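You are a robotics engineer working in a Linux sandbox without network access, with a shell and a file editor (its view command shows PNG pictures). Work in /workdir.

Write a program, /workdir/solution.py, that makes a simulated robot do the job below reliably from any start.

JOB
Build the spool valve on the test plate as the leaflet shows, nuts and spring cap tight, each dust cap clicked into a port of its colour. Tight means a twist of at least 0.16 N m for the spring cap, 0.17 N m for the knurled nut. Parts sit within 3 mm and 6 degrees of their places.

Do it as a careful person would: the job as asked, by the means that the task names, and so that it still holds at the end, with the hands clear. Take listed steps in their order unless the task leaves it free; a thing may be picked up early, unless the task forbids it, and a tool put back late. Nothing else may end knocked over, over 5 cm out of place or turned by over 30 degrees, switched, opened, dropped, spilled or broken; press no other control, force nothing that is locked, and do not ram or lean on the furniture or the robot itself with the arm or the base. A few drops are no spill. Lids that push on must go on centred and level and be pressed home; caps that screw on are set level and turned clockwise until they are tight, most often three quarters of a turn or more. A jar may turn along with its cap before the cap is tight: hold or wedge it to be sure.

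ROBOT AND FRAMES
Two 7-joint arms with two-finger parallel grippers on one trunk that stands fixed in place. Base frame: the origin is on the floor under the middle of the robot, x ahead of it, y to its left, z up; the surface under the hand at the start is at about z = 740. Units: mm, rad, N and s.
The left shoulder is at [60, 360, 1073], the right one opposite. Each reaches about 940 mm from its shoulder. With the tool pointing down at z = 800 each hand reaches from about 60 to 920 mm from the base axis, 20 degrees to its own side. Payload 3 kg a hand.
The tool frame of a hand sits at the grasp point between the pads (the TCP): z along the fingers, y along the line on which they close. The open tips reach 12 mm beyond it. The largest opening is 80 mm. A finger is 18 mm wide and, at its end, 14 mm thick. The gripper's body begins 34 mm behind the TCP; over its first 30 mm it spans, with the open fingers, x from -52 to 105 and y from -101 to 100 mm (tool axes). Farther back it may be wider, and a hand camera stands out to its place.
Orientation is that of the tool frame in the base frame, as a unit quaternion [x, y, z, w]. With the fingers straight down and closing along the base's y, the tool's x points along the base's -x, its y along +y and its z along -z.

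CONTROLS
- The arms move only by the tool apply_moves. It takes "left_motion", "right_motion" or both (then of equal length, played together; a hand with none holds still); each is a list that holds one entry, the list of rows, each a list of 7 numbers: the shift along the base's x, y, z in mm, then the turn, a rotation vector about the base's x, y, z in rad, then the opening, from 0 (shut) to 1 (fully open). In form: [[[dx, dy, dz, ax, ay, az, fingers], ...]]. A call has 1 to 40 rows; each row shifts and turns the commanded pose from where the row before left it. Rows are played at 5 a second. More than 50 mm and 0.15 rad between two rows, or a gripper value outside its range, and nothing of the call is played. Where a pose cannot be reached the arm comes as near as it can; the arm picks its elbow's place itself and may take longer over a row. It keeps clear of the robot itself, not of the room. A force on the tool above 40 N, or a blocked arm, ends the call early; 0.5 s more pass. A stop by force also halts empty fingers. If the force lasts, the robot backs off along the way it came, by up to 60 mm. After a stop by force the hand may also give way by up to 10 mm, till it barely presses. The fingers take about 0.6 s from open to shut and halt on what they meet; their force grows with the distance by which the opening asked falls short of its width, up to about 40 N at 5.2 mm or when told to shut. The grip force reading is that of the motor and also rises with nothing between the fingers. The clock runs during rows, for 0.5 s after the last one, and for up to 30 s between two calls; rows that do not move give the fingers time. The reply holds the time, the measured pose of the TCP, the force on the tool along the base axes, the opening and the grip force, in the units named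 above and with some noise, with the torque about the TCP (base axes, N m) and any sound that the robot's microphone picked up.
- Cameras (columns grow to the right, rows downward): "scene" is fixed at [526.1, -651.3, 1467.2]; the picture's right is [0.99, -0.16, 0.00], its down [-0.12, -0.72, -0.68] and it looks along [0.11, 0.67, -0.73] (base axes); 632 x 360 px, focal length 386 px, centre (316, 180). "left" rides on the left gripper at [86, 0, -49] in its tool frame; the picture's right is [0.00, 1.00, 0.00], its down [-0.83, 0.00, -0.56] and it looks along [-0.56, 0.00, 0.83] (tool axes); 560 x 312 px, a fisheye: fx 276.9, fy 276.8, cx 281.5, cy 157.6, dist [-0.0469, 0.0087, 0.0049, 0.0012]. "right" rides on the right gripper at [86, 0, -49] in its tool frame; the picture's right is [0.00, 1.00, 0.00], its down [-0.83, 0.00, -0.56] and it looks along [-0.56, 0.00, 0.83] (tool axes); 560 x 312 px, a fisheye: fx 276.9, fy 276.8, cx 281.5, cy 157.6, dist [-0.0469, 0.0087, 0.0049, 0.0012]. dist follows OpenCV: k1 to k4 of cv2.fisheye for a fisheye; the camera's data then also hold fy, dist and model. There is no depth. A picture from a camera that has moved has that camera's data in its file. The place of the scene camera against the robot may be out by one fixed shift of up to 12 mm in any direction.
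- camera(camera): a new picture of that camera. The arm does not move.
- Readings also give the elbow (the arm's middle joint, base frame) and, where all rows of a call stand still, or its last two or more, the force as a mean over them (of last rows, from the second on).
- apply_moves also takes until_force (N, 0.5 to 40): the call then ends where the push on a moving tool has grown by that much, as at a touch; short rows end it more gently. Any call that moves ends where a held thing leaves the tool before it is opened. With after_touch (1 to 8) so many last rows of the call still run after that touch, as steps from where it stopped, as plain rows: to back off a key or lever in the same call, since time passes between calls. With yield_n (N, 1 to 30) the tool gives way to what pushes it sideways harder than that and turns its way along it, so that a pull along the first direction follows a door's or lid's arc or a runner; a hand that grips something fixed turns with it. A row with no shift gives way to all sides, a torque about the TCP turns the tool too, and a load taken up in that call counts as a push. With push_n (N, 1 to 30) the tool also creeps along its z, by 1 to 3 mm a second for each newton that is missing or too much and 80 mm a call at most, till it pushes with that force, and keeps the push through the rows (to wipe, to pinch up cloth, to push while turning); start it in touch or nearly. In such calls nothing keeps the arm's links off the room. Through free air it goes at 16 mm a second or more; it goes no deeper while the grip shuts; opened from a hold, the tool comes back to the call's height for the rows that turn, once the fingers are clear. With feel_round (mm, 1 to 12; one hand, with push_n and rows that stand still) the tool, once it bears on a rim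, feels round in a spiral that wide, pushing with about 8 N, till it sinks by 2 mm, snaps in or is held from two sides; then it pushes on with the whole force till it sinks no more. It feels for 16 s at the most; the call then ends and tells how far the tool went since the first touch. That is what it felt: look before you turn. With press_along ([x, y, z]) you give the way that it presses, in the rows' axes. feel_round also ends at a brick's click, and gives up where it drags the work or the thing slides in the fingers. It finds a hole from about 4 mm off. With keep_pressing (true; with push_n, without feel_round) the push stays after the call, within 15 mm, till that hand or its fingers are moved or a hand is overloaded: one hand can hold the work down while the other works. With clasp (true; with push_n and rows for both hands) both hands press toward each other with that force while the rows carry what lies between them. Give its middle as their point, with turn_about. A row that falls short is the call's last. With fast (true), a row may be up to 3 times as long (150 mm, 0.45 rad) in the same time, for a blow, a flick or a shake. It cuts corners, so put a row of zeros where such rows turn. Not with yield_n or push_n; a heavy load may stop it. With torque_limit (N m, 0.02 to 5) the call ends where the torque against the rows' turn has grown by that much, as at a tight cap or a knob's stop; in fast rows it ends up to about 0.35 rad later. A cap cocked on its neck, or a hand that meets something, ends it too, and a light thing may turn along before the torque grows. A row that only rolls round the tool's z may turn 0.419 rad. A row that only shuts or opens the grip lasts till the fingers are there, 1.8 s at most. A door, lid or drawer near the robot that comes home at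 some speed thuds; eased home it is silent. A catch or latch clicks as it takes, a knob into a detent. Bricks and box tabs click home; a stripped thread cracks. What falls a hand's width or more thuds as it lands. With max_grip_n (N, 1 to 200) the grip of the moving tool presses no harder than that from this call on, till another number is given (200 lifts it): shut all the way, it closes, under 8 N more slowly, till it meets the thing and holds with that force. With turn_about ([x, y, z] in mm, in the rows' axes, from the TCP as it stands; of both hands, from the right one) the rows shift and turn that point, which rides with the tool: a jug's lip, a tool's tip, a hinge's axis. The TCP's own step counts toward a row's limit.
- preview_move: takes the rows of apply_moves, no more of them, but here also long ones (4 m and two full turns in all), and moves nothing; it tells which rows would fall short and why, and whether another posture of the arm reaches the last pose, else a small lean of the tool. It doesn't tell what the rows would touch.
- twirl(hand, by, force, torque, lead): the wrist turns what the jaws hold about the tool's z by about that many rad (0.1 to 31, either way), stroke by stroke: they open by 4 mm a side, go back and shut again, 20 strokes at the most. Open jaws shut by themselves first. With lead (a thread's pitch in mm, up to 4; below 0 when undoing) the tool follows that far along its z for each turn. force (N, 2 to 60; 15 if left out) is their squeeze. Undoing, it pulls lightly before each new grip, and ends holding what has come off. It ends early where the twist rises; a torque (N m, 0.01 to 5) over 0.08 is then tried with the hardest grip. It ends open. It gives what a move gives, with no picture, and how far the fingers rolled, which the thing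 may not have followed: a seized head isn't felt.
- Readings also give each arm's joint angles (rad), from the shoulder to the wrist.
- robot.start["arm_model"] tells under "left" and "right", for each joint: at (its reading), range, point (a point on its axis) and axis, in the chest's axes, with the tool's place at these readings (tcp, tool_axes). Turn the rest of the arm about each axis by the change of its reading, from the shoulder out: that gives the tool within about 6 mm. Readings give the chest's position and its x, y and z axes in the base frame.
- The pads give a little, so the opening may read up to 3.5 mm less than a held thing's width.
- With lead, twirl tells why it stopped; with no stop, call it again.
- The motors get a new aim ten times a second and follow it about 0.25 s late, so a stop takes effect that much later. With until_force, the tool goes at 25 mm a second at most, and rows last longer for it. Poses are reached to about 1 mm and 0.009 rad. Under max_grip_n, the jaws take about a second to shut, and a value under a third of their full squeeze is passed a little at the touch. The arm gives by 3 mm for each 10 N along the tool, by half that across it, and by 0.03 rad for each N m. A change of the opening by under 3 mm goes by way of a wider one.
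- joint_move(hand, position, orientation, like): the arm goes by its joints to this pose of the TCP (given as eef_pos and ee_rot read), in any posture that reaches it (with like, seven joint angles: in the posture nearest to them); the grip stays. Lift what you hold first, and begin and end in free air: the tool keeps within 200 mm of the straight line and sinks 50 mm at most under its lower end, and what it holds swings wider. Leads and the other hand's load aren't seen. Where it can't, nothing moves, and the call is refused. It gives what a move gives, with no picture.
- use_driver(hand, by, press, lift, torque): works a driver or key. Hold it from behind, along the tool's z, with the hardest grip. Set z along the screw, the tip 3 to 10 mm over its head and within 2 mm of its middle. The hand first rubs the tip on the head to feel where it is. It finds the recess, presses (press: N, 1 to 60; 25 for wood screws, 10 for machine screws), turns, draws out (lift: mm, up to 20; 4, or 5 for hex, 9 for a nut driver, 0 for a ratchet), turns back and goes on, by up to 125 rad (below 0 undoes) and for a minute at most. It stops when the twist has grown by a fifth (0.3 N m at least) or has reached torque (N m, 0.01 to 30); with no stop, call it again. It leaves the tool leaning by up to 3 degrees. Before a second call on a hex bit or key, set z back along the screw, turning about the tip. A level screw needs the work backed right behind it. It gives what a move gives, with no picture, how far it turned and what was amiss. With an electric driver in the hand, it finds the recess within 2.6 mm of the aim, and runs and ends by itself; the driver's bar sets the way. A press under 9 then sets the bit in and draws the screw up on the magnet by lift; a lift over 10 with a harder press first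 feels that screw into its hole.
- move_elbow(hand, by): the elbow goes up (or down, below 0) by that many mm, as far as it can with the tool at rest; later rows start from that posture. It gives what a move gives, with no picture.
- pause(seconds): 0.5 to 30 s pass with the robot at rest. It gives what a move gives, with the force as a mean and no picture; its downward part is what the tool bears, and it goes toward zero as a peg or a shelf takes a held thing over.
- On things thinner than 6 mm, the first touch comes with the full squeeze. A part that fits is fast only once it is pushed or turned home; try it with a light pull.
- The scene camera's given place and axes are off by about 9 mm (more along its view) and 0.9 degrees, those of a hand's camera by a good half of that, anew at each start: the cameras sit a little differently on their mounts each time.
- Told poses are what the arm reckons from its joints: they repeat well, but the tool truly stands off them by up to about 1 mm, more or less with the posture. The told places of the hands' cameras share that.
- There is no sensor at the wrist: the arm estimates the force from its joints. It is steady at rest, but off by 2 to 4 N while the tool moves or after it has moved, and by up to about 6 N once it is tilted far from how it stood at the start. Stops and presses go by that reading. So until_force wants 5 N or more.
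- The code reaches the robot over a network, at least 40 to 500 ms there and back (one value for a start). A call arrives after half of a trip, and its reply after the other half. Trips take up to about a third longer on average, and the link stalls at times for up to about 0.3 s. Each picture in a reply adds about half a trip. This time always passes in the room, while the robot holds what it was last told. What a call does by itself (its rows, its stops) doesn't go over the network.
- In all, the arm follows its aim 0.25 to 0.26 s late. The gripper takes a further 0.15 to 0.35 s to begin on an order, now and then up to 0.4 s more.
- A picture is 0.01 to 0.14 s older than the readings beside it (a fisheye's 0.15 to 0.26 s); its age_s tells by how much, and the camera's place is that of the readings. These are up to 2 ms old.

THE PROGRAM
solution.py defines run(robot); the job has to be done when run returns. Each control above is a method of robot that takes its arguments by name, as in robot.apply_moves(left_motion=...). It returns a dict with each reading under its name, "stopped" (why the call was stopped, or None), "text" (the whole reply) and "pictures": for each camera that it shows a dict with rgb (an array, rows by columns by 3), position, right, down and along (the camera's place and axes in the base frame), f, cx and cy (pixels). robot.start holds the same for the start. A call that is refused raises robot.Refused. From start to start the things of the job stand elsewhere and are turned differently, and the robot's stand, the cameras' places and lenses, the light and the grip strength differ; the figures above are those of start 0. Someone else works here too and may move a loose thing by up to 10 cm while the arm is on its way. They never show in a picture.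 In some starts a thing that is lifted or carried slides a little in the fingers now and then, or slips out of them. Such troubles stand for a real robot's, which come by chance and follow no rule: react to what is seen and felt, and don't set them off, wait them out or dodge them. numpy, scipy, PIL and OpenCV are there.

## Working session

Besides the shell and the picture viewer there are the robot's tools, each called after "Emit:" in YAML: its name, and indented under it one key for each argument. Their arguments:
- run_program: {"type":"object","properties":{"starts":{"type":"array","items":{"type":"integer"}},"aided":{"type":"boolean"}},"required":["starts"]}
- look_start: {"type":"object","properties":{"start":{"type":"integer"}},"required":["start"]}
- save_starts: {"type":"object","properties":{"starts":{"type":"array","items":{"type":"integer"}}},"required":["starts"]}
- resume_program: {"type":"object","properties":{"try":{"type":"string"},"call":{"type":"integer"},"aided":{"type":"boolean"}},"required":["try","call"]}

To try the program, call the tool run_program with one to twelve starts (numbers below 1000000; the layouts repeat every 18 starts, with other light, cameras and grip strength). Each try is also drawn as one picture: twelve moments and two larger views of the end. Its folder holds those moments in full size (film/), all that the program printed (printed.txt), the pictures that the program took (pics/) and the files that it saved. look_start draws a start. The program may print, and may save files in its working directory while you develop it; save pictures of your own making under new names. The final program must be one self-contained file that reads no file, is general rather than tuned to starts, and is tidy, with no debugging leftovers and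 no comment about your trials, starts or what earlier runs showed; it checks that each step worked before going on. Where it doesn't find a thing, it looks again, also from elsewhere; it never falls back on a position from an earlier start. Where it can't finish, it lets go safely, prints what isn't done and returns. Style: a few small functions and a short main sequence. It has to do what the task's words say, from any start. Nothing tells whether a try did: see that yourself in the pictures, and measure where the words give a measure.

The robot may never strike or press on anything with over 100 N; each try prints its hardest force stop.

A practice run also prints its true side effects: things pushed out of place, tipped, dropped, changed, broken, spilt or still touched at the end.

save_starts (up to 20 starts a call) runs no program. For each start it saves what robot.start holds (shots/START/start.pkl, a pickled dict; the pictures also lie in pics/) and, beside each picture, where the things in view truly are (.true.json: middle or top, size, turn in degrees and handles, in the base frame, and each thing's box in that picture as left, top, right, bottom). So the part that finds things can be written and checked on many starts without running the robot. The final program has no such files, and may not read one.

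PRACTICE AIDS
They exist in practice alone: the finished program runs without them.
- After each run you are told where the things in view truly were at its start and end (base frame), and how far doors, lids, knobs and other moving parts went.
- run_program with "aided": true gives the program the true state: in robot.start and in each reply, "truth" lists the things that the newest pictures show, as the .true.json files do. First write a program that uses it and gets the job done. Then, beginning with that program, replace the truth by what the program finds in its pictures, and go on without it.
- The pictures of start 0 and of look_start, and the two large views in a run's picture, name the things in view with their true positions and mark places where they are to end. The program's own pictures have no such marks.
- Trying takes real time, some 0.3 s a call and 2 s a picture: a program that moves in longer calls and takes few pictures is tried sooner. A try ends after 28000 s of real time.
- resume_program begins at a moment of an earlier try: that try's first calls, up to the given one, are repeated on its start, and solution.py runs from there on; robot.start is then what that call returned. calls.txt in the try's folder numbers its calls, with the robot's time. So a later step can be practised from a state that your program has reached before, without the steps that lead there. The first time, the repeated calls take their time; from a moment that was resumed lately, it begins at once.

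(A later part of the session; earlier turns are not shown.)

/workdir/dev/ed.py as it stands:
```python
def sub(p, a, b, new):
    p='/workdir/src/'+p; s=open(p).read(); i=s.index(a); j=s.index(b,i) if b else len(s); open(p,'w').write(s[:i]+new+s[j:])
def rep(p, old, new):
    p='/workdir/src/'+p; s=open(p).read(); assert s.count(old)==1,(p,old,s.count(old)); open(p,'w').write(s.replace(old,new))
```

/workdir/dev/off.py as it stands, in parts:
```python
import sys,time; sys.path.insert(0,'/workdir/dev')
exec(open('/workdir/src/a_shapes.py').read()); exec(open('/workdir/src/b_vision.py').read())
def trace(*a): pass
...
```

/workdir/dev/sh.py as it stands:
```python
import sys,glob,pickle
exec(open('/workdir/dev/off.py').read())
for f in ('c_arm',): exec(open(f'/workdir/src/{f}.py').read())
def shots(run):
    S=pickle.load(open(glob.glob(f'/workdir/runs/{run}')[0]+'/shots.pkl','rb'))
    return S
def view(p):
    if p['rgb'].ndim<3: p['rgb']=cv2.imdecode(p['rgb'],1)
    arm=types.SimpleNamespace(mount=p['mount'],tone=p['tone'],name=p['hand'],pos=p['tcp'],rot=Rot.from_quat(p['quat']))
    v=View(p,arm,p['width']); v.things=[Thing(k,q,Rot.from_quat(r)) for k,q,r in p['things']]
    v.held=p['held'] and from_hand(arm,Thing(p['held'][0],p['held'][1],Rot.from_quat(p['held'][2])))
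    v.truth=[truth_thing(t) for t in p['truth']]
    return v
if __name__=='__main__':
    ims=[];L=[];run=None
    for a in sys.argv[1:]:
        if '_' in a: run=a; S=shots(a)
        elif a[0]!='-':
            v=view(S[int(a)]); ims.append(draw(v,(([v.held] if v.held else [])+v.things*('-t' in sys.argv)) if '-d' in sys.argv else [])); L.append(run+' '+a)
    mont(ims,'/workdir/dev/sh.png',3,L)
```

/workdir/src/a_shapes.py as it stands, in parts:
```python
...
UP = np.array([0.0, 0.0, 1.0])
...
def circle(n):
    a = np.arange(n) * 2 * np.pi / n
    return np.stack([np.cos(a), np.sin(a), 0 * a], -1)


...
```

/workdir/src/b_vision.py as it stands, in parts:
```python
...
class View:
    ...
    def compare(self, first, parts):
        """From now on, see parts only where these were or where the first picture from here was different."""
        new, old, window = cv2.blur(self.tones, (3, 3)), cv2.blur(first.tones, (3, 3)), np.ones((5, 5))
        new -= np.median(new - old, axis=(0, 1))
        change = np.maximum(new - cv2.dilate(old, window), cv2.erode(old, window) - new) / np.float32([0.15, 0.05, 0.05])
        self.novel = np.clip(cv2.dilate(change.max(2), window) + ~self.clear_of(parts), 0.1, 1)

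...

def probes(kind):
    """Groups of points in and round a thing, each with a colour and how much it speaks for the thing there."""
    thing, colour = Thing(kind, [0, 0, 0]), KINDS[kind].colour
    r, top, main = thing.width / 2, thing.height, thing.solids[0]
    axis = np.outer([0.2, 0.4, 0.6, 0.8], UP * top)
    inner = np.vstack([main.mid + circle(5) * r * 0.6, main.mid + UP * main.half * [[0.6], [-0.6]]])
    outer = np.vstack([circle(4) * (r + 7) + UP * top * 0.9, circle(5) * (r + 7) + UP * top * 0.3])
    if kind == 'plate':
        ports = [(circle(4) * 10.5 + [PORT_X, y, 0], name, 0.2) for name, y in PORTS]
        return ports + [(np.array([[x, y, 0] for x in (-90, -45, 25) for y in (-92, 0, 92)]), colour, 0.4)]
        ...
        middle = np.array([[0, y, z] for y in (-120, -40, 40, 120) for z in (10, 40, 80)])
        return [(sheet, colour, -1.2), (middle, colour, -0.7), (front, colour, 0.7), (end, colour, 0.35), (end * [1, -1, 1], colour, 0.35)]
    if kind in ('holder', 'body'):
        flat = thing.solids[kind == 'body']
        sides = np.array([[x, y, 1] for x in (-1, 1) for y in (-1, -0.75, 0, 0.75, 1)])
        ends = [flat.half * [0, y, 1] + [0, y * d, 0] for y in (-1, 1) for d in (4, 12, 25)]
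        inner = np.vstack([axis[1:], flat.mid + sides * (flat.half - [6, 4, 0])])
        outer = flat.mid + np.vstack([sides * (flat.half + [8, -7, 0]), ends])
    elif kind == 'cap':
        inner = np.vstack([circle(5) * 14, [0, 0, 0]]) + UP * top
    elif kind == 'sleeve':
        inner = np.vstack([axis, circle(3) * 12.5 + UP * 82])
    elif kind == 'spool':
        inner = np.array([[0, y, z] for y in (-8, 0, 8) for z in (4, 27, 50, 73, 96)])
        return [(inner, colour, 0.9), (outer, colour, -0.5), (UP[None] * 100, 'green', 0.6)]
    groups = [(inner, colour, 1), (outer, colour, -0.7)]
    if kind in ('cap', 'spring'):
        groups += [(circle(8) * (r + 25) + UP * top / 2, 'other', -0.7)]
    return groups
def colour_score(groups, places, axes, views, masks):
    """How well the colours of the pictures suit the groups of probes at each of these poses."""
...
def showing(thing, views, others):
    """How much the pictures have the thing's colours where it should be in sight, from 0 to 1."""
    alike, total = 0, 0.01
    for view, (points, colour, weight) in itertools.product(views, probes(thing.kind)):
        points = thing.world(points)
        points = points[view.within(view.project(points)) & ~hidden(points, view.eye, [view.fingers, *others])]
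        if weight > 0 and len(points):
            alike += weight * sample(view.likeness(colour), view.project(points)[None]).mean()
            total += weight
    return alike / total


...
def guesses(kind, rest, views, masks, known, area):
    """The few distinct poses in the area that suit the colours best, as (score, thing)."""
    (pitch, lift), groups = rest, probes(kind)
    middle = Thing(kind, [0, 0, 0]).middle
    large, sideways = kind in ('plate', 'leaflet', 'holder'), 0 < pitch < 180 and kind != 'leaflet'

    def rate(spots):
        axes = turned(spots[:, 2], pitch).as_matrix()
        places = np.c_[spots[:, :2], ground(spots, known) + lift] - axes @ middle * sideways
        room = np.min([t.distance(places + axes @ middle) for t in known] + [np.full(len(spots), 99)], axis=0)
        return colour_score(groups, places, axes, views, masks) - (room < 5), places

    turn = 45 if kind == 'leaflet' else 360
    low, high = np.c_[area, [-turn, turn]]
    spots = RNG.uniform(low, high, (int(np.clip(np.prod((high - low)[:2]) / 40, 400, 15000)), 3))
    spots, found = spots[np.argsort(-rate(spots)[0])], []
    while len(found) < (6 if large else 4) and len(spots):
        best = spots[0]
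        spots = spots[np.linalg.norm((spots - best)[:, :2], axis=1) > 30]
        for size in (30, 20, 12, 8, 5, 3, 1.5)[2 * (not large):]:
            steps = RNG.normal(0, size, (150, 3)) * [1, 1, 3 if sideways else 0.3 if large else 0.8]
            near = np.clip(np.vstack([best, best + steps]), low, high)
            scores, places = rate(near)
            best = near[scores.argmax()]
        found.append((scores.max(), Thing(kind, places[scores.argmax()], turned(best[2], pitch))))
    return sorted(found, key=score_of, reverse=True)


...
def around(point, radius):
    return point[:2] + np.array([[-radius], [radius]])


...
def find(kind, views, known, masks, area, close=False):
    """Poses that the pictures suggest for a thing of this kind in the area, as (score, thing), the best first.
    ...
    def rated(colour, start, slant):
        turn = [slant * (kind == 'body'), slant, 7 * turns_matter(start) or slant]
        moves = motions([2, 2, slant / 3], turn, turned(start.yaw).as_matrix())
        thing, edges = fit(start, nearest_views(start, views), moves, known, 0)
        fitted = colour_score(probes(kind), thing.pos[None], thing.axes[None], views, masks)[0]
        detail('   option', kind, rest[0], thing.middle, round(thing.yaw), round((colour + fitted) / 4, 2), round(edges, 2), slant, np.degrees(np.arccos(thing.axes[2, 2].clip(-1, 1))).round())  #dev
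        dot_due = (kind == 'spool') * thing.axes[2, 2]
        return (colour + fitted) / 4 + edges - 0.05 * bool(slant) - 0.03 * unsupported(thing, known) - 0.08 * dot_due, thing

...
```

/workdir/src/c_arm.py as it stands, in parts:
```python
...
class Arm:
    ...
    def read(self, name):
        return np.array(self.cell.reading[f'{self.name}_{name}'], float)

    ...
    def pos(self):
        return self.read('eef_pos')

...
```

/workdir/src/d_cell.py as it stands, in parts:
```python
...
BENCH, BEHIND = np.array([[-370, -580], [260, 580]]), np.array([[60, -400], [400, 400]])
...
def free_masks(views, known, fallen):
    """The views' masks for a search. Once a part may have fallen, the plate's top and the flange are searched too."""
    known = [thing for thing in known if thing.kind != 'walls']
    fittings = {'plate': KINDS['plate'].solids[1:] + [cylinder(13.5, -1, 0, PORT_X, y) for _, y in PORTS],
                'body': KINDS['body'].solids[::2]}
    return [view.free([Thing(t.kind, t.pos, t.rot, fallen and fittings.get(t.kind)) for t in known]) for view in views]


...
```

View /workdir/dev/sh.png

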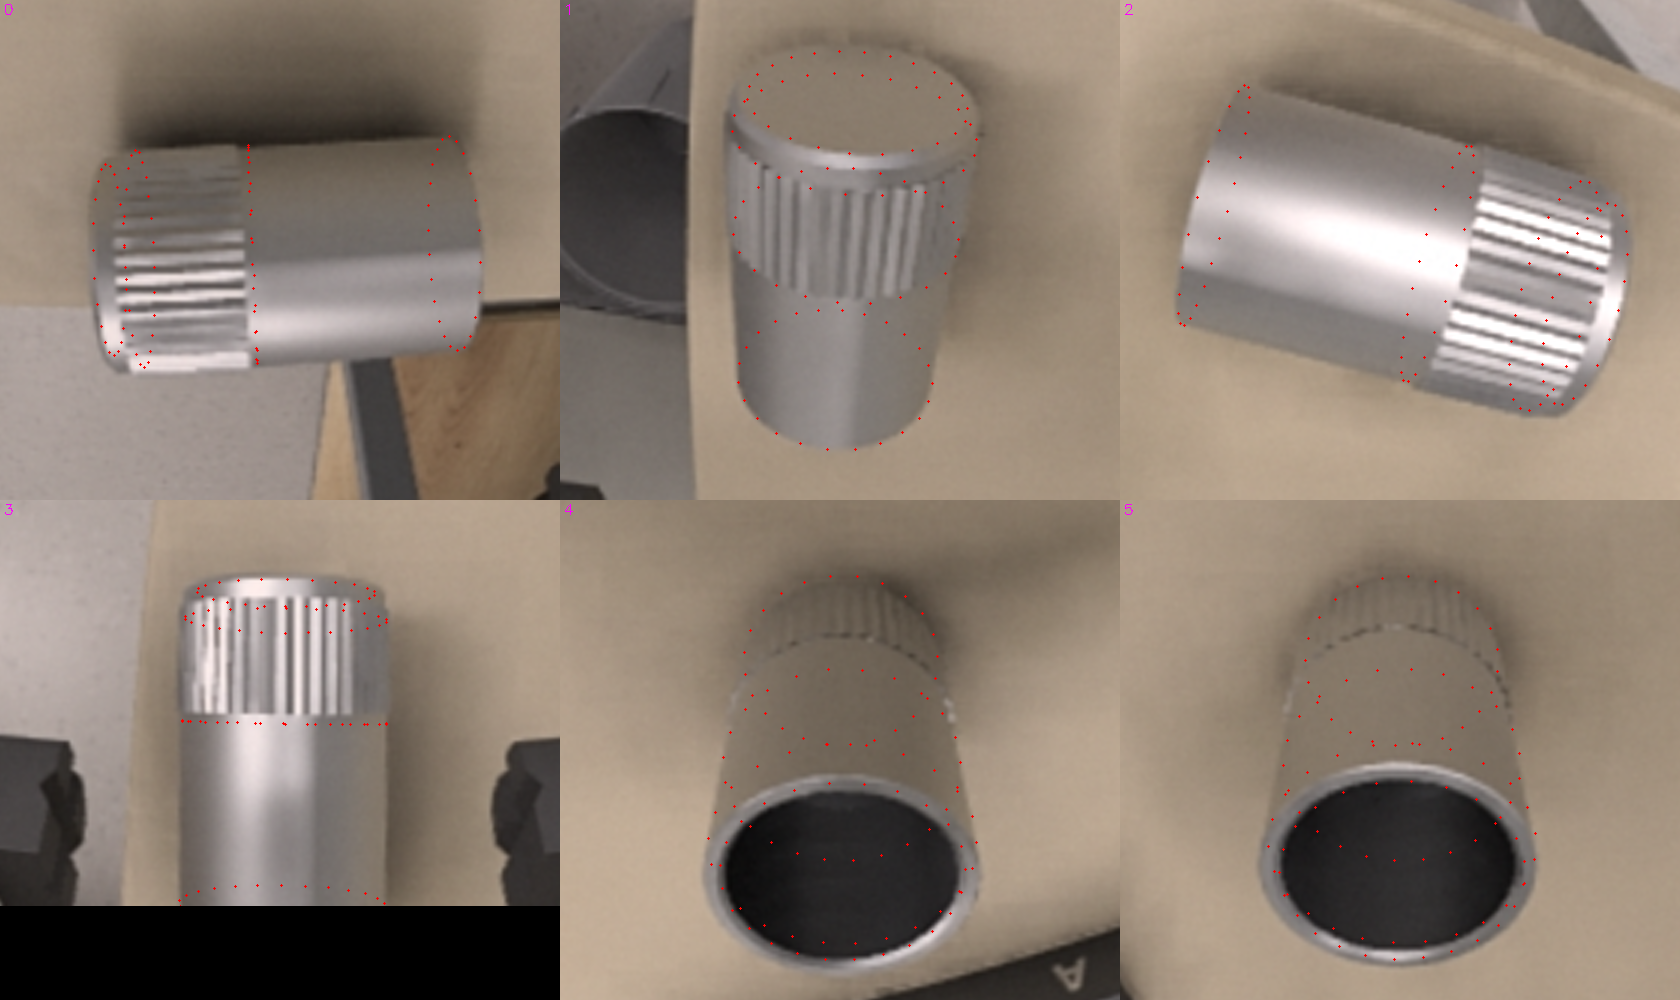

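```bash
cd /workdir && cp -r src dev/src_023 && cat > dev/e1.py <<'E'
exec(open('/workdir/dev/ed.py').read())
rep('b_vision.py','''def probes(kind):
    """Groups of points in and round a thing, each with a colour and how much it speaks for the thing there."""''','''def probes(kind, up):
    """Groups of points in and round a thing whose axis points up by that much.
    Each has a colour, and how much that colour speaks for the thing there."""''')
rep('b_vision.py','''    elif kind == 'cap':
        inner = np.vstack([circle(5) * 14, [0, 0, 0]]) + UP * top
''','''    elif kind == 'cap' and abs(up) > 0.7:
        inner, colour = np.vstack([circle(5) * 14, [0, 0, 0]]) + UP * top * (up > 0), colour if up > 0 else 'black'
    elif kind == 'cap':
        knurl = np.array([[-20, y, z] for y in (-9, 0, 9) for z in (47, 53, 59)])
        plain = knurl - UP * 38
        return [(np.vstack([knurl, plain]), colour, 1), (outer, colour, -0.6), (knurl, 'wire', 0.5), (plain, 'wire', -0.5)]
''')
rep('b_vision.py',"itertools.product(views, probes(thing.kind)):","itertools.product(views, probes(thing.kind, thing.axes[2, 2])):")
rep('b_vision.py',"(pitch, lift), groups = rest, probes(kind)","(pitch, lift), groups = rest, probes(kind, np.cos(np.radians(rest[0])))")
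rep('b_vision.py',"colour_score(probes(kind), thing.pos[None]","colour_score(probes(kind, thing.axes[2, 2]), thing.pos[None]")
E
python3 dev/e1.py; cat > dev/t2.py <<'E'
import sys; sys.argv=['x']
exec(open('/workdir/dev/sh.py').read().split("if __name__")[0]); exec(open('/workdir/src/d_cell.py').read())
S=shots('023_start34')
def show(F):
    for s,t in F[:5]: print('  F',round(s,2),t.middle,round(t.yaw),np.degrees(np.arccos(t.axes[2,2].clip(-1,1))).round())
for a,b,c in ((146,149,[475,-614,761]),(151,154,[492,-32,774])):
    V=[view(S[i]) for i in range(a,b)]; known=[t for t in V[-1].things if t.kind!='cap']
    print(a); show(find('cap',V,known,free_masks(V,known,True),around(np.array(c),45),True))
for a,b,k in ((136,146,146),(154,164,174)):
    V=[view(S[i]) for i in range(a,b)]; TH=view(S[k]).things
    for i,v in enumerate(V):
        f=min(S[:10],key=lambda s:np.linalg.norm(s['tcp']-S[a+i]['tcp'])); f['tone']=v.arm.tone; v.compare(view(f),[t for t in TH if t.kind in ('red','green','yellow')])
    known=[t for t in TH if t.kind!='cap']
    print(a); show(find('cap',V,known,free_masks(V,known,True),known[0].pos[:2]+BENCH))
E
OMP_NUM_THREADS=1 python3 dev/t2.py; grep -h "examined cap\|examined nothing" runs/*/log.txt | wc -l;  OMP_NUM_THREADS=1 python3 dev/o8.py '0[12][0-9]_start*' cap
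```

```text
146
  F 0.68 [ 475.78 -614.28  761.5 ] -177 90.0
  F 0.68 [ 475.78 -614.28  761.5 ] -177 90.0
  F 0.68 [ 475.78 -614.28  761.5 ] -177 90.0
  F 0.65 [ 475.85 -614.29  761.5 ] 3 90.0
  F 0.65 [ 475.85 -614.29  761.5 ] 3 90.0
151
  F 0.76 [492.42 -32.65 774.  ] -143 180.0
  F 0.75 [492.42 -32.66 774.  ] -12 180.0
  F 0.75 [492.44 -32.65 774.  ] 163 180.0
  F 0.74 [492.44 -32.64 774.  ] -73 180.0
  F 0.72 [492.52 -32.7  774.38] -140 180.0
136
  F 0.77 [ 477.39 -614.13  761.5 ] 6 90.0
  F 0.67 [ 474.92 -605.22  772.76] -23 119.0
  F 0.57 [ 476.   -607.95  769.16] -24 120.0
  F 0.56 [ 455.16 -588.09  777.19] 97 64.0
  F 0.5 [ 456.5  -584.97  774.  ] 177 0.0
154
  F 0.8 [492.31 -32.75 774.  ] 106 180.0
  F 0.79 [492.17 -32.76 774.  ] 165 180.0
  F 0.78 [492.17 -32.77 774.  ] 59 180.0
16Traceback (most recent call last):
  File "/workdir/dev/o8.py", line 23, in <module>
    for o,odd in P.imap(job,[c for c in cases(sys.argv[1]) if len(sys.argv)<3 or c[2] in sys.argv[2:]]):
                                        ~~~~~^^^^^^^^^^^^^
  File "/workdir/dev/o8.py", line 5, in cases
    for l in open(d+'/log.txt'):
             ~~~~^^^^^^^^^^^^^^
FileNotFoundError: [Errno 2] No such file or directory: '/workdir/runs/010_start0/log.txt'
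```

```bash
cd /workdir && OMP_NUM_THREADS=1 python3 dev/rc.py '023_start*' | cut -c1-260 | grep -v "not to be had"
```

```text
== 023_start18 12 placed 1662s/2755/250 #829 end 280 MB  [22 nut@-5,-194,-25 t0]
  236 drop body@-2,-1,23: [40 body@-0,-0,0 t0] INPLACE
  528 drop sleeve@-24,27,87: [68 sleeve@-263,78,-12 t90] aside sleeve 37>-53 [73 sleeve@-240,-122,-25 t0]
  926 drop spring@-0,-0,112:
  1114 drop cap@-12,-52,136: [111 cap@-250,-21,-4 t88] aside cap -53>35 [116 cap@-211,-1,-25 t0]
== 023_start19 12 placed 1643s/2716/234 #890 end 331 MB 
  282  fingers did not shut on the nut: [44 nut@95,18,-25 t0] aside nut 0>0
  536 drop sleeve@1,2,78: INPLACE
  729 drop spool@-42,54,38: [95 spool@-44,55,0 t0]
  979 drop spring@1,2,115:
  1172 drop cap@-0,-0,133: INPLACE
== 023_start21 12 placed 2056s/3016/337 #1019 end 288 MB  [22 spool@-167,208,-25 t0] aside green 0>0
  309 drop body@-11,50,36: [41 body@-30,46,0 t0]
  580 drop nut@-150,89,-16:
  746 drop spool@0,1,103: [78 spool@141,44,-14 t90] [81 seat@147,-26,-25 t0] aside spool 0>0 [86 spool@-148,125,-14 t90] aside spool 37>-53 [91 spool@-240,-121,-25 t0]
  1198  seat is not where it was: [114 seat@155,-48,-25 t0]
  1466 drop cap@-15,-114,23: [139 cap@-5,-128,-4 t88] aside cap 37>-51 [147 cap@-241,-122,-25 t0]
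== 023_start22 12 placed 2794s/3919/498 #1684 end 368 MB 
  166 drop body@1,0,22: [37 body@-0,-0,0 t0] INPLACE
  339 drop nut@-142,-90,-4: [57 nut@-153,-90,-25 t0]
  529 drop nut@-100,91,10: [78 yellow@-56,173,-16 t90] [81 nut@-131,62,-9 t180] [84 spring@-138,36,-25 t0] aside nut -25>-25 [89 nut@-239,-30,-9 t180/0 e84] aside nut -53>37
  776  fingers did not shut on the nut: [106 yellow@-55,173,-16 t90] [109 nut@-229,-38,-9 t180] aside nut -53>37
  928  fingers met something at the nut: [125 yellow@-56,173,-16 t90] [128 nut@-229,-38,-9 t180] aside nut -53>37
  1083  right arm  15  the held thing left the tool: [145 yellow@-55,173,-16 t90] [148 nut@-263,2,-9 t180] aside nut -53>37 [153 nut@-233,-6,-13 t90] aside nut -53>37 [158 nut@-240,0,-25 t0] aside yellow 0>0 [166 yellow@-201,111,-16 t90] aside yellow -53>37 [1
  1650 drop spool@-14,61,51: [196 spool@-16,91,16 t108] aside spool 0>-18 [204 spool@-234,-35,-14 t90] aside spool -53>37 [209 spool@-270,1,-25 t0]
  2017 drop seat@-1,-0,103: [seat NOTHING] INPLACE
  2433 drop yellow@-70,25,6: INPLACE
  2660 drop green@-71,-76,-0: INPLACE
== 023_start25 12 placed 2154s/3250/314 #1275 end 327 MB  [22 nut@104,25,-25 t0] aside nut 15>15 aside yellow 0>0
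  400  fingers did not shut on the nut: [51 nut@0,-309,-25 t0]
  633 drop spool@-43,53,38: [76 spool@-72,62,18 t109] aside spool 0>19 [81 spool@-265,-94,-14 t90] aside spool -53>37 [86 spool@-300,-59,-25 t0]
  972 drop seat@-0,1,104: INPLACE
  1174 drop cap@-11,-48,152: [139 cap@-95,-197,16 t90 e41] aside cap -53>37 HARD HARD HARD HARD HARD HARD HARD
  1324  fingers did not shut on the cap: HARD HARD HARD HARD HARD [159 cap@-2,-182,-4 t90] aside cap 0>0 [164 cap@-205,-45,-4 t90] aside cap -53>37 [169 cap@-209,1,-25 t0]
  1791 drop yellow@-103,-148,-3: [194 yellow@-101,-158,-25 t0]
  2007 drop green@-69,-73,14: INPLACE
== 023_start26 12 placed 1565s/2550/195 #786 end 280 MB  aside nut 0>0 aside nut 0>0
  485 drop spool@-90,43,8: [56 spool@-100,59,10 t90] aside spool 0>-0 [61 spool@-205,64,-15 t90] aside spool -53>37 [66 spool@-240,28,-26 t0]
  869  spool does not go in:
  940  spool is not where it was: [90 spool@-250,46,-26 t0]
== 023_start29 7 placed 2341s/3501/400 #1494 end 377 MB  [22 nut@75,-106,-25 t0]
  263 drop nut@-0,-58,21: [47 nut@140,-144,-25 t0]
  544 drop spool@-2,-1,95:
  744 drop cap@-148,-122,10: [89 red@-76,-129,-15 t90] [102 red@-76,-129,-15 t90] aside red 0>0 [110 red@-203,34,-15 t90] [123 red@-204,34,-15 t90] [136 red@-204,34,-15 t90] aside red 37>-53 [141 red@-210,33,-25 t0]
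== 023_start33 12 placed 1505s/2630/223 #874 end 332 MB  aside cap 15>15
  348 drop sleeve@-107,74,9: [50 sleeve@-118,96,-26 t0]
  529 drop spool@2,1,90: [72 spool@-108,148,73 t180/0 e147] [spool NOTHING] INPLACE
  771 drop seat@1,2,100: [106 spring@-109,152,-26 t0]
  1080 drop cap@1,1,145: INPLACE
== 023_start34 7 placed 2805s/3832/432 #1552 end 390 MB 
  310 drop nut@-166,-87,-16:
  435 drop sleeve@-2,-0,78: INPLACE
  636 drop spool@36,162,-16: [80 spool@40,178,-25 t0]
  781  left arm  9  the held thing left the tool: [97 spool@22,156,-25 t0]
  988 drop seat@-20,81,63: [118 seat@-25,74,16 t151/26 e7] aside seat 25>25 [123 seat@-213,5,-25 t0]
  1316 drop cap@-164,-173,-16: [148 cap@-260,-585,-3 t90] aside cap -53>37 [cap NOTHING]
== 023_start35 12 placed 1677s/2654/282 #809 end 335 MB 
  205  left arm  20  the held thing left the tool: [36 body@42,197,-25 t0]
  565 drop sleeve@-0,-0,80: INPLACE
  770 drop spool@49,170,-17: [spool NOTHING] [96 spring@-17,278,-15 t90/0 e65] [109 spool@-17,278,-14 t90] aside spool 37>-53 [114 spool@-240,182,-25 t0]
```

```bash
cd /workdir && grep -n HARD dev/rc.py; awk -F's/' '$1>=1170 && $1<=1480' runs/023_start25/log.txt | grep -v joint_move | grep -v "found \(red\|green\|yellow\)" | cut -c1-250
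```

```text
20:        elif 'leant' in l or 'passed its limit' in l: out+=' HARD'
1171s/1927/217 #708   >  {} r [ 689.6 -126.4  979.5] F [-0.6, 0.6, -1.5] T -0.17 w 51.40 ['heard: thud']
1174s/1931/217 #710 DROPPED cap [ 689.95 -126.07  917.4 ]
1174s/1931/217 #710 TROUBLE the right arm did not get to [701. -78. 972.]: dropped
1221s/2025/228 #750 [136] found cap [ 699.75 -259.82  761.5 ] yaw 139.4 tilt 90.0 err [-0.06  1.31 -0.5 ] tilt 89 yaw -111.0 0.54 False True
1258s/2082/235 #764 [139] examined cap [ 605.19 -275.3   781.5 ] yaw 34.5 tilt 90.0 err [-40.78 -17.06  19.5 ] tilt 89 yaw -111.0 score 0.49 next [(np.float64(0.44), np.float64(0.0), -134)]
1258s/2084/236 #764 ASIDE cap [ 605.19 -275.3   781.5 ] up False right y34 p-53 > y105 p37 at [491.27 -78.57 740.33] cost 4.4
1277s/2110/237 #770    sighting cap [-0.11  1.21  0.  ] edges 0.17 colour 0.00
1303s/2148/237 #785    sighting cap [1.5  0.47 0.  ] edges 0.14 colour 0.94
1311s/2159/237 #788 [143] above cap [ 606.69 -274.82  781.59] yaw 34.3 tilt 90.0 err [-39.22 -16.67  19.59] tilt 89 yaw -111.0
1318s/2168/237 #794   >  {'until_force': 7} r [ 637.1 -254.5  788.4] F [-1.5, -1.4, -0.7] T -0.09 w 51.70 ['the right forearm leant on something, up to 11 N']
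1319s/2170/237 #795   > pause {} r [ 637.  -254.5  788.6] F [-2.0, -1.2, -1.3] T -0.04 w 51.70 ['the right forearm leant on something, up to 12 N']
1319s/2174/237 #796 [144] close cap [ 606.51 -274.46  781.62] yaw 33.8 tilt 90.0 err [-39.23 -16.55  19.62] tilt 89 yaw -111.0
1320s/2178/237 #797   >  {} r [ 637.3 -254.1  788. ] F [-1.0, -2.6, -0.2] T -0.18 w 51.70 ['the right forearm leant on something, up to 18 N']
1321s/2180/237 #798   >  {} r [ 637.2 -253.1  788.2] F [-0.1, -2.3, 0.0] T -0.35 w 51.70 ['the right forearm leant on something, up to 24 N']
1322s/2183/237 #799   >  {} r [ 636.6 -253.9  787.8] F [-1.7, -3.3, -0.6] T -0.32 w 51.70 ['the right forearm leant on something, up to 27 N']
1323s/2186/237 #800   >  {} r [ 637.2 -254.6  787.1] F [-0.6, -1.8, -1.8] T -0.28 w 51.70 ['the right forearm leant on something, up to 29 N']
1324s/2194/237 #801   >  {} r [ 636.7 -254.6  787.2] F [0.4, -2.5, 0.2] T -0.28 w 0.00 ['the right forearm leant on something, up to 31 N', 'hardest press of base, trunk or arm so far: 31 N']
1324s/2194/237 #801 shut [17.5   0.52 32.1 ] 0.0 29.8
1324s/2194/237 #801 TROUBLE the fingers did not shut on the cap
1326s/2197/237 #802   > pause {} r [ 636.7 -254.6  787.2] F [0.5, -2.7, 0.0] T -0.28 w 0.00 ['the right forearm leant on something, up to 28 N', 'hardest press of base, trunk or arm so far: 31 N']
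1327s/2204/237 #804   > pause {} r [ 636.7 -254.6  787.2] F [0.4, -2.2, 0.3] T -0.25 w 0.00 ['the right forearm leant on something, up to 28 N', 'hardest press of base, trunk or arm so far: 31 N']
1328s/2210/237 #806   >  {} r [ 637.2 -254.6  787.6] F [-1.2, -2.2, -0.7] T -0.19 w 51.90 ['the right forearm leant on something, up to 31 N', 'hardest press of base, trunk or arm so far: 31 N']
1330s/2212/237 #807   > pause {} r [ 637.2 -254.6  787.6] F [-1.0, -1.8, 0.2] T -0.15 w 51.90 ['the right forearm leant on something, up to 31 N', 'hardest press of base, trunk or arm so far: 31 N']
1332s/2215/237 #808   >  {} r [ 633.7 -256.7  983.3] F [-1.0, -2.8, -0.8] T -0.38 w 51.90 ['the right forearm leant on something, up to 31 N', 'hardest press of base, trunk or arm so far: 31 N']
1336s/2220/237 #810   >  {} r [ 400.4 -389.5 1060.2] F [1.3, -0.2, -0.5] T -0.08 w 51.90 ['hardest press of base, trunk or arm so far: 31 N']
1337s/2222/237 #811   >  {} l [ 400.5  390.2 1060.1] F [-0.2, -2.2, -1.8] T -0.08 w 80.00 ['hardest press of base, trunk or arm so far: 31 N']
1338s/2224/237 #812   >  {} r [ 400.5 -389.5 1060.1] F [0.8, 0.6, 1.3] T -0.04 w 79.80 ['hardest press of base, trunk or arm so far: 31 N']
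1341s/2228/237 #813   >  {} l [449.9 339.8 990. ] F [0.6, -0.8, -0.8] T -0.12 w 80.00 ['hardest press of base, trunk or arm so far: 31 N']
1342s/2229/237 #814   > pause {} r [ 449.4 -110.7  990.2] F [-0.4, -0.8, -0.5] T -0.03 w 79.80 ['hardest press of base, trunk or arm so far: 31 N']
1344s/2234/237 #816   > pause {} r [ 449.4 -110.7  990.2] F [-0.3, -0.5, -1.6] T -0.05 w 79.80 ['hardest press of base, trunk or arm so far: 31 N']
1347s/2239/237 #818   >  {} l [690.1 339.7 990.3] F [0.9, -0.5, -0.8] T -0.02 w 80.00 ['hardest press of base, trunk or arm so far: 31 N']
1348s/2241/237 #819   > pause {} r [ 689.9 -109.   990.7] F [0.0, -0.9, 0.5] T -0.14 w 79.80 ['hardest press of base, trunk or arm so far: 31 N']
1349s/2245/237 #821   > pause {} r [ 689.9 -109.   990.7] F [-0.4, -1.8, 0.2] T -0.17 w 79.80 ['hardest press of base, trunk or arm so far: 31 N']
1352s/2251/237 #823   >  {} l [690.2 111.6 990.6] F [-0.2, -0.5, -1.4] T -0.15 w 80.00 ['hardest press of base, trunk or arm so far: 31 N']
1353s/2252/237 #824   > pause {} r [ 690.8 -369.5  989.1] F [0.0, -0.1, 0.1] T -0.13 w 79.80 ['hardest press of base, trunk or arm so far: 31 N']
1354s/2257/237 #826   > pause {} r [ 690.8 -369.5  989. ] F [0.5, 0.4, 0.4] T -0.14 w 79.80 ['hardest press of base, trunk or arm so far: 31 N']
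1357s/2263/237 #828   >  {} l [450.5 108.7 989.4] F [0.1, -0.6, -1.5] T -0.12 w 80.00 ['hardest press of base, trunk or arm so far: 31 N']
1358s/2264/237 #829   > pause {} r [ 450.  -370.2  990.7] F [0.1, -1.5, 1.3] T -0.16 w 79.80 ['hardest press of base, trunk or arm so far: 31 N']
1360s/2268/237 #831   > pause {} r [ 450.  -370.2  990.7] F [0.2, -1.2, 0.5] T -0.17 w 79.80 ['hardest press of base, trunk or arm so far: 31 N']
1363s/2274/237 #833   >  {} l [735.8 330.3 989.6] F [0.0, -2.1, -0.8] T -0.21 w 80.00 ['hardest press of base, trunk or arm so far: 31 N']
1364s/2275/237 #834   > pause {} r [ 734.8 -360.1  989.4] F [0.2, 0.4, -1.4] T -0.11 w 79.80 ['hardest press of base, trunk or arm so far: 31 N']
1365s/2280/237 #836   > pause {} r [ 734.8 -360.1  989.4] F [-0.8, -0.2, -1.0] T -0.09 w 79.80 ['hardest press of base, trunk or arm so far: 31 N']
1370s/2290/237 #839   >  {} l [ 400.2  389.7 1060. ] F [0.7, -2.2, -0.1] T 0.07 w 80.00 ['hardest press of base, trunk or arm so far: 31 N']
1374s/2297/237 #841   >  {} r [ 400.6 -390.5 1060.7] F [-1.7, -0.9, -0.8] T -0.08 w 79.80 ['hardest press of base, trunk or arm so far: 31 N']
1374s/2307/248 #841 [156] found cap [ 699.63 -259.3   761.5 ] yaw 139.6 tilt 90.0 err [-0.27  1.72 -0.5 ] tilt 89 yaw -111.0 0.53 False True
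1390s/2327/248 #843   >  {} r [ 669.9 -233.6  845. ] F [0.7, -0.1, 1.6] T -0.19 w 79.80 ['hardest press of base, trunk or arm so far: 31 N']
1391s/2328/248 #844   > pause {} r [ 669.9 -233.7  845.3] F [-0.3, -0.1, 0.2] T -0.13 w 79.80 ['hardest press of base, trunk or arm so far: 31 N']
1393s/2333/248 #846   >  {} r [ 670.4 -233.8  990.6] F [-0.9, -0.1, -0.3] T 0.10 w 79.80 ['hardest press of base, trunk or arm so far: 31 N']
1400s/2341/248 #848   >  {} r [ 671.1 -242.3  844.6] F [-0.4, 0.0, -1.8] T -0.06 w 79.80 ['hardest press of base, trunk or arm so far: 31 N']
1401s/2342/248 #849   > pause {} r [ 671.2 -242.4  844.8] F [-0.1, 0.8, -1.8] T -0.16 w 79.80 ['hardest press of base, trunk or arm so far: 31 N']
1403s/2347/248 #851   >  {} r [ 671.1 -241.9  989.7] F [-0.7, -0.5, -1.0] T -0.25 w 79.80 ['hardest press of base, trunk or arm so far: 31 N']
1411s/2358/248 #853   >  {} r [ 677.6 -239.4  845.6] F [0.3, 0.2, 0.5] T -0.17 w 79.80 ['hardest press of base, trunk or arm so far: 31 N']
1412s/2359/248 #854   > pause {} r [ 677.6 -239.5  845.8] F [0.3, 0.1, -0.5] T -0.17 w 79.80 ['hardest press of base, trunk or arm so far: 31 N']
1412s/2367/253 #855 [159] examined cap [ 698.89 -260.03  761.5 ] yaw 138.3 tilt 90.0 err [-0.51  1.58 -0.5 ] tilt 89 yaw -111.0 score 0.62 next [(np.float64(0.44), np.float64(0.0), -135)]
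1412s/2370/257 #855 ASIDE cap [ 698.89 -260.03  761.5 ] up False right y138 p0 > y135 p0 at [ 515.32 -102.61  761.83] cost 2.9
1422s/2381/257 #856   >  {} r [ 677.8 -239.4  844.7] F [0.5, -0.5, 0.1] T -0.16 w 51.90 ['hardest press of base, trunk or arm so far: 31 N']
1425s/2384/257 #857   >  {} r [ 677.9 -238.2  990. ] F [-1.3, -0.1, -0.9] T -0.21 w 51.90 ['hardest press of base, trunk or arm so far: 31 N']
1435s/2397/257 #859   >  {} r [ 678.5 -241.5  841.1] F [0.4, -1.3, -0.4] T -0.17 w 51.90 ['hardest press of base, trunk or arm so far: 31 N']
1436s/2398/257 #860   > pause {} r [ 678.6 -242.   841.3] F [-0.2, -0.4, -0.1] T -0.17 w 51.90 ['hardest press of base, trunk or arm so far: 31 N']
1436s/2401/257 #861    sighting cap [-0.53 -0.15  0.  ] edges 0.48 colour 0.94
1436s/2401/257 #861 [160] above cap [ 698.35 -260.18  761.59] yaw 138.2 tilt 90.0 err [-1.01  1.47 -0.41] tilt 89 yaw -111.0
1437s/2403/257 #862   >  {} r [ 678.5 -242.1  801.6] F [-0.5, -0.9, -0.4] T -0.11 w 51.90 ['hardest press of base, trunk or arm so far: 31 N']
1438s/2404/257 #863   >  {} r [ 677.3 -241.9  801.8] F [-0.3, -0.6, 0.3] T -0.10 w 51.90 ['hardest press of base, trunk or arm so far: 31 N']
1439s/2405/257 #864   >  {} r [ 677.3 -241.8  801.8] F [0.0, -1.2, 0.2] T -0.07 w 51.90 ['hardest press of base, trunk or arm so far: 31 N']
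1440s/2406/257 #865   >  {} r [ 678.3 -241.7  801.3] F [-3.0, 0.2, -0.3] T -0.10 w 51.90 ['hardest press of base, trunk or arm so far: 31 N']
1441s/2407/257 #866   >  {} r [ 678.3 -241.8  801.4] F [-0.6, -0.2, -2.2] T -0.05 w 51.90 ['hardest press of base, trunk or arm so far: 31 N']
1443s/2410/257 #867   >  {'until_force': 7} r [ 678.3 -241.7  761.7] F [0.7, -1.3, -0.7] T 0.04 w 51.90 ['hardest press of base, trunk or arm so far: 31 N']
1444s/2412/257 #868   > pause {} r [ 678.3 -241.8  761.7] F [0.6, -2.0, -0.8] T 0.03 w 51.90 ['hardest press of base, trunk or arm so far: 31 N']
1444s/2415/257 #869 [161] close cap [ 698.3  -260.4   761.71] yaw 138.2 tilt 90.0 err [-1.05  1.26 -0.29] tilt 89 yaw -111.0
1446s/2416/257 #870   >  {} r [ 677.6 -242.4  761.7] F [0.8, 0.2, -1.0] T -0.11 w 51.90 ['hardest press of base, trunk or arm so far: 31 N']
1446s/2417/257 #871   >  {} r [ 677.7 -242.5  761.7] F [0.2, -0.1, -0.8] T -0.11 w 51.90 ['hardest press of base, trunk or arm so far: 31 N']
1447s/2418/257 #872   >  {} r [ 677.6 -241.1  761.5] F [-0.4, -1.1, 0.2] T -0.10 w 51.90 ['hardest press of base, trunk or arm so far: 31 N']
1448s/2419/257 #873   >  {} r [ 678.2 -242.8  761.5] F [-0.6, -1.2, -0.4] T -0.06 w 51.90 ['hardest press of base, trunk or arm so far: 31 N']
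1450s/2421/257 #874   >  {} r [ 678.1 -242.8  761.5] F [0.2, -1.8, -0.3] T -0.05 w 42.00 ['hardest press of base, trunk or arm so far: 31 N']
1450s/2421/257 #874 shut [26.79 -0.37 -0.29] 42.0 41.1
1451s/2423/257 #875   >  {'until_force': 15} r [ 677.7 -242.4  770.6] F [-1.6, -0.7, -3.6] T -0.21 w 42.00 ['hardest press of base, trunk or arm so far: 31 N']
1457s/2434/258 #876   >  {} r [496.3 -84.1 771. ] F [0.2, -1.0, -1.1] T -0.14 w 42.00 ['hardest press of base, trunk or arm so far: 31 N']
1458s/2436/258 #877   >  {} r [496.2 -83.2 770.7] F [-1.2, -2.5, -1.4] T -0.22 w 42.00 ['hardest press of base, trunk or arm so far: 31 N']
1461s/2440/258 #878   >  {'until_force': 6} r [495.8 -83.2 761.5] F [-1.1, -1.1, 1.8] T -0.25 w 42.00 ['hardest press of base, trunk or arm so far: 31 N', 'stopped in row 10 (right hand): FORCE']
1463s/2442/258 #879   >  {} r [495.8 -83.2 761.5] F [-1.7, -1.0, 0.8] T -0.25 w 52.10 ['hardest press of base, trunk or arm so far: 31 N']
1464s/2444/258 #880   > pause {} r [495.8 -83.2 761.5] F [-1.5, -1.5, 1.3] T -0.23 w 52.10 ['hardest press of base, trunk or arm so far: 31 N']
1465s/2445/258 #881   >  {} r [495.3 -83.4 770.1] F [-0.1, -3.3, -0.6] T -0.34 w 52.10 ['hardest press of base, trunk or arm so far: 31 N']
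1466s/2447/258 #882   >  {} r [495.3 -82.7 821.9] F [0.2, -0.9, -0.9] T -0.11 w 52.10 ['hardest press of base, trunk or arm so far: 31 N']
1468s/2449/258 #883   >  {} r [519.9 -83.1 989.6] F [-1.0, -1.6, -0.5] T -0.01 w 52.10 ['hardest press of base, trunk or arm so far: 31 N']
1474s/2456/258 #885   >  {} r [487.1 -77.2 845.6] F [-1.9, -0.2, 0.9] T -0.01 w 52.10 ['hardest press of base, trunk or arm so far: 31 N']
1475s/2457/258 #886   > pause {} r [487.  -77.1 845.9] F [-1.5, -1.3, -0.2] T -0.04 w 52.10 ['hardest press of base, trunk or arm so far: 31 N']
1477s/2460/258 #888   >  {} r [519.2 -77.2 990. ] F [0.1, 0.3, 0.1] T -0.22 w 52.10 ['hardest press of base, trunk or arm so far: 31 N']
```

```bash
cd /workdir && OMP_NUM_THREADS=1 python3 dev/o8.py '0[12][7-9,0-3]_start*' cap 2>&1 | tail -3; OMP_NUM_THREADS=1 python3 dev/o8.py '02[0-3]_start*' cap;  OMP_NUM_THREADS=1 python3 dev/o8.py '01[789]_start*' cap
```

```text
    for l in open(d+'/log.txt'):
             ~~~~^^^^^^^^^^^^^^
FileNotFoundError: [Errno 2] No such file or directory: '/workdir/runs/010_start0/log.txt'
start15 135 cap true 89 est 90 err 1.1 score 0.75 rival 0.09 t90 dy180 5s
start18 111 cap true 89 est 90 err 1.1 score 0.71 rival 0.06 t90 dy-180 5s
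start21 139 cap true 89 est 90 err 0.8 score 0.73 rival 0.04 t90 dy-180 5s
start25 139 cap true 89 est 90 err 1.5 score 0.80 rival 0.09 t90 dy180 5s
start25 159 cap true 89 est 90 err 1.7 score 0.80 rival 0.08 t90 dy180 5s
start25 164 cap true 89 est 90 err 0.8 score 0.73 rival 0.06 t90 dy180 5s
start34 148 cap true 89 est 90 err 1.9 score 0.68 rival 0.03 t90 dy-180 4s
12 cases
0 cases
```

```bash
cd /workdir && cat dev/fk.py; grep -n "^79[0-9] \|^80[0-9] " runs/023_start25/joints.txt | cut -c1-330 | sed 's/ l \[.*\] r \[/ r [/'; grep -l leant runs/*/log.txt; grep -h "placed body\|found leaflet" runs/023_start25/log.txt; cat runs/023_start25/printed.txt
```

```text
import pickle,numpy as np
from scipy.spatial.transform import Rotation as Rot
M=pickle.load(open('/workdir/shots/0/start.pkl','rb'))['arm_model']
def fk(h,q):
    m=M[h]; P=np.array(m['point']+[m['tcp']],float); A=np.array(m['axis'],float)
    for i in range(7):
        R=Rot.from_rotvec(A[i]*(q[i]-m['at'][i])); P[i+1:]=R.apply(P[i+1:]-P[i])+P[i]; A[i+1:]=R.apply(A[i+1:]) if i<6 else A[i+1:]
    return P+[0,0,1073],A
if __name__=='__main__':
    np.set_printoptions(precision=2,suppress=True)
    P,A=fk('right',[-0.67,1.41,1.05,2.23,-2.13,0.45,0.54]); print(P,A)
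    c=np.array([356,-233,808]); d=c-P[4]; print(np.linalg.norm(d), d@A[4], d@A[5], d@np.cross(A[4],A[5]))
646:790 apply_moves r [ 637. -254.  826.] y34 p-53 el [ 350. -230. 1149.] q [ 0.53  1.1  -0.41  1.09  0.02  1.86 -0.44]
647:791 apply_moves r [ 636. -254.  828.] y34 p-53 el [ 349. -226. 1147.] q [ 0.55  1.11 -0.44  1.09  0.04  1.87 -0.45]
648:792 apply_moves r [ 637. -255.  828.] y34 p-53 el [ 349. -227. 1146.] q [ 0.54  1.11 -0.44  1.08  0.04  1.87 -0.45]
649:793 apply_moves r [ 636. -255.  826.] y34 p-53 el [ 349. -227. 1146.] q [ 0.54  1.11 -0.44  1.09  0.04  1.87 -0.45]
650:794 apply_moves r [ 637. -254.  788.] y34 p-53 el [ 355. -229. 1122.] q [ 0.52  1.19 -0.42  1.04  0.05  1.84 -0.43]
651:795 pause r [ 637. -254.  789.] y34 p-53 el [ 355. -229. 1122.] q [ 0.52  1.19 -0.42  1.04  0.05  1.84 -0.43]
652:797 apply_moves r [ 637. -254.  788.] y34 p-53 el [ 355. -229. 1122.] q [ 0.52  1.19 -0.42  1.04  0.05  1.83 -0.43]
653:798 apply_moves r [ 637. -253.  788.] y34 p-53 el [ 357. -231. 1118.] q [ 0.52  1.2  -0.41  1.01  0.06  1.85 -0.43]
654:799 apply_moves r [ 637. -254.  788.] y34 p-53 el [ 356. -230. 1119.] q [ 0.52  1.19 -0.41  1.02  0.06  1.85 -0.43]
655:800 apply_moves r [ 637. -255.  787.] y34 p-53 el [ 355. -229. 1122.] q [ 0.52  1.19 -0.42  1.04  0.06  1.83 -0.43]
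656:801 apply_moves r [ 637. -255.  787.] y34 p-53 el [ 355. -229. 1123.] q [ 0.52  1.18 -0.42  1.05  0.05  1.83 -0.43]
657:802 pause r [ 637. -255.  787.] y34 p-53 el [ 355. -229. 1123.] q [ 0.52  1.18 -0.42  1.05  0.05  1.83 -0.43]
658:804 pause r [ 637. -255.  787.] y34 p-53 el [ 355. -229. 1123.] q [ 0.52  1.18 -0.42  1.05  0.05  1.83 -0.43]
659:806 apply_moves r [ 637. -255.  788.] y34 p-53 el [ 355. -229. 1122.] q [ 0.52  1.19 -0.42  1.04  0.05  1.83 -0.43]
660:807 pause r [ 637. -255.  788.] y34 p-53 el [ 355. -229. 1122.] q [ 0.52  1.19 -0.42  1.04  0.05  1.83 -0.43]
661:808 apply_moves r [ 634. -257.  983.] y34 p-53 el [ 328. -235. 1212.] q [ 0.57  0.9  -0.48  1.06 -0.03  2.1  -0.52]
662:809 joint_move r [ 400. -391. 1060.] y-0 p0 el [ -66. -371. 1374.] q [ 0.02 -0.65 -0.1   2.71 -0.07  1.08 -0.02]
runs/018_start5/log.txt
runs/018_start6/log.txt
runs/021_start13/log.txt
runs/021_start5/log.txt
runs/022_start9/log.txt
runs/023_start25/log.txt
112s/151/4 #82 [19] found leaflet [898.32 -20.63 741.  ] yaw -10.4 tilt 36.0  1.17 False False
329s/622/80 #187 [30] placed body [701.27 -78.29 765.33] yaw 0.1 tilt 0.0 err [0.27 0.71 0.08] tilt 0 yaw -90.0
Mishap: the fingers did not shut on the nut.
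Mishap: the left arm did not get to [701. -78. 968.]: dropped.
Mishap: the seat has slipped.
Mishap: the right arm did not get to [701. -78. 972.]: dropped.
Mishap: the fingers did not shut on the cap.
Mishap: the right arm did not get to [631. -53. 806.]: dropped.
Mishap: the right arm did not get to [ 631. -153.  804.]: dropped.
The valve is built.
```

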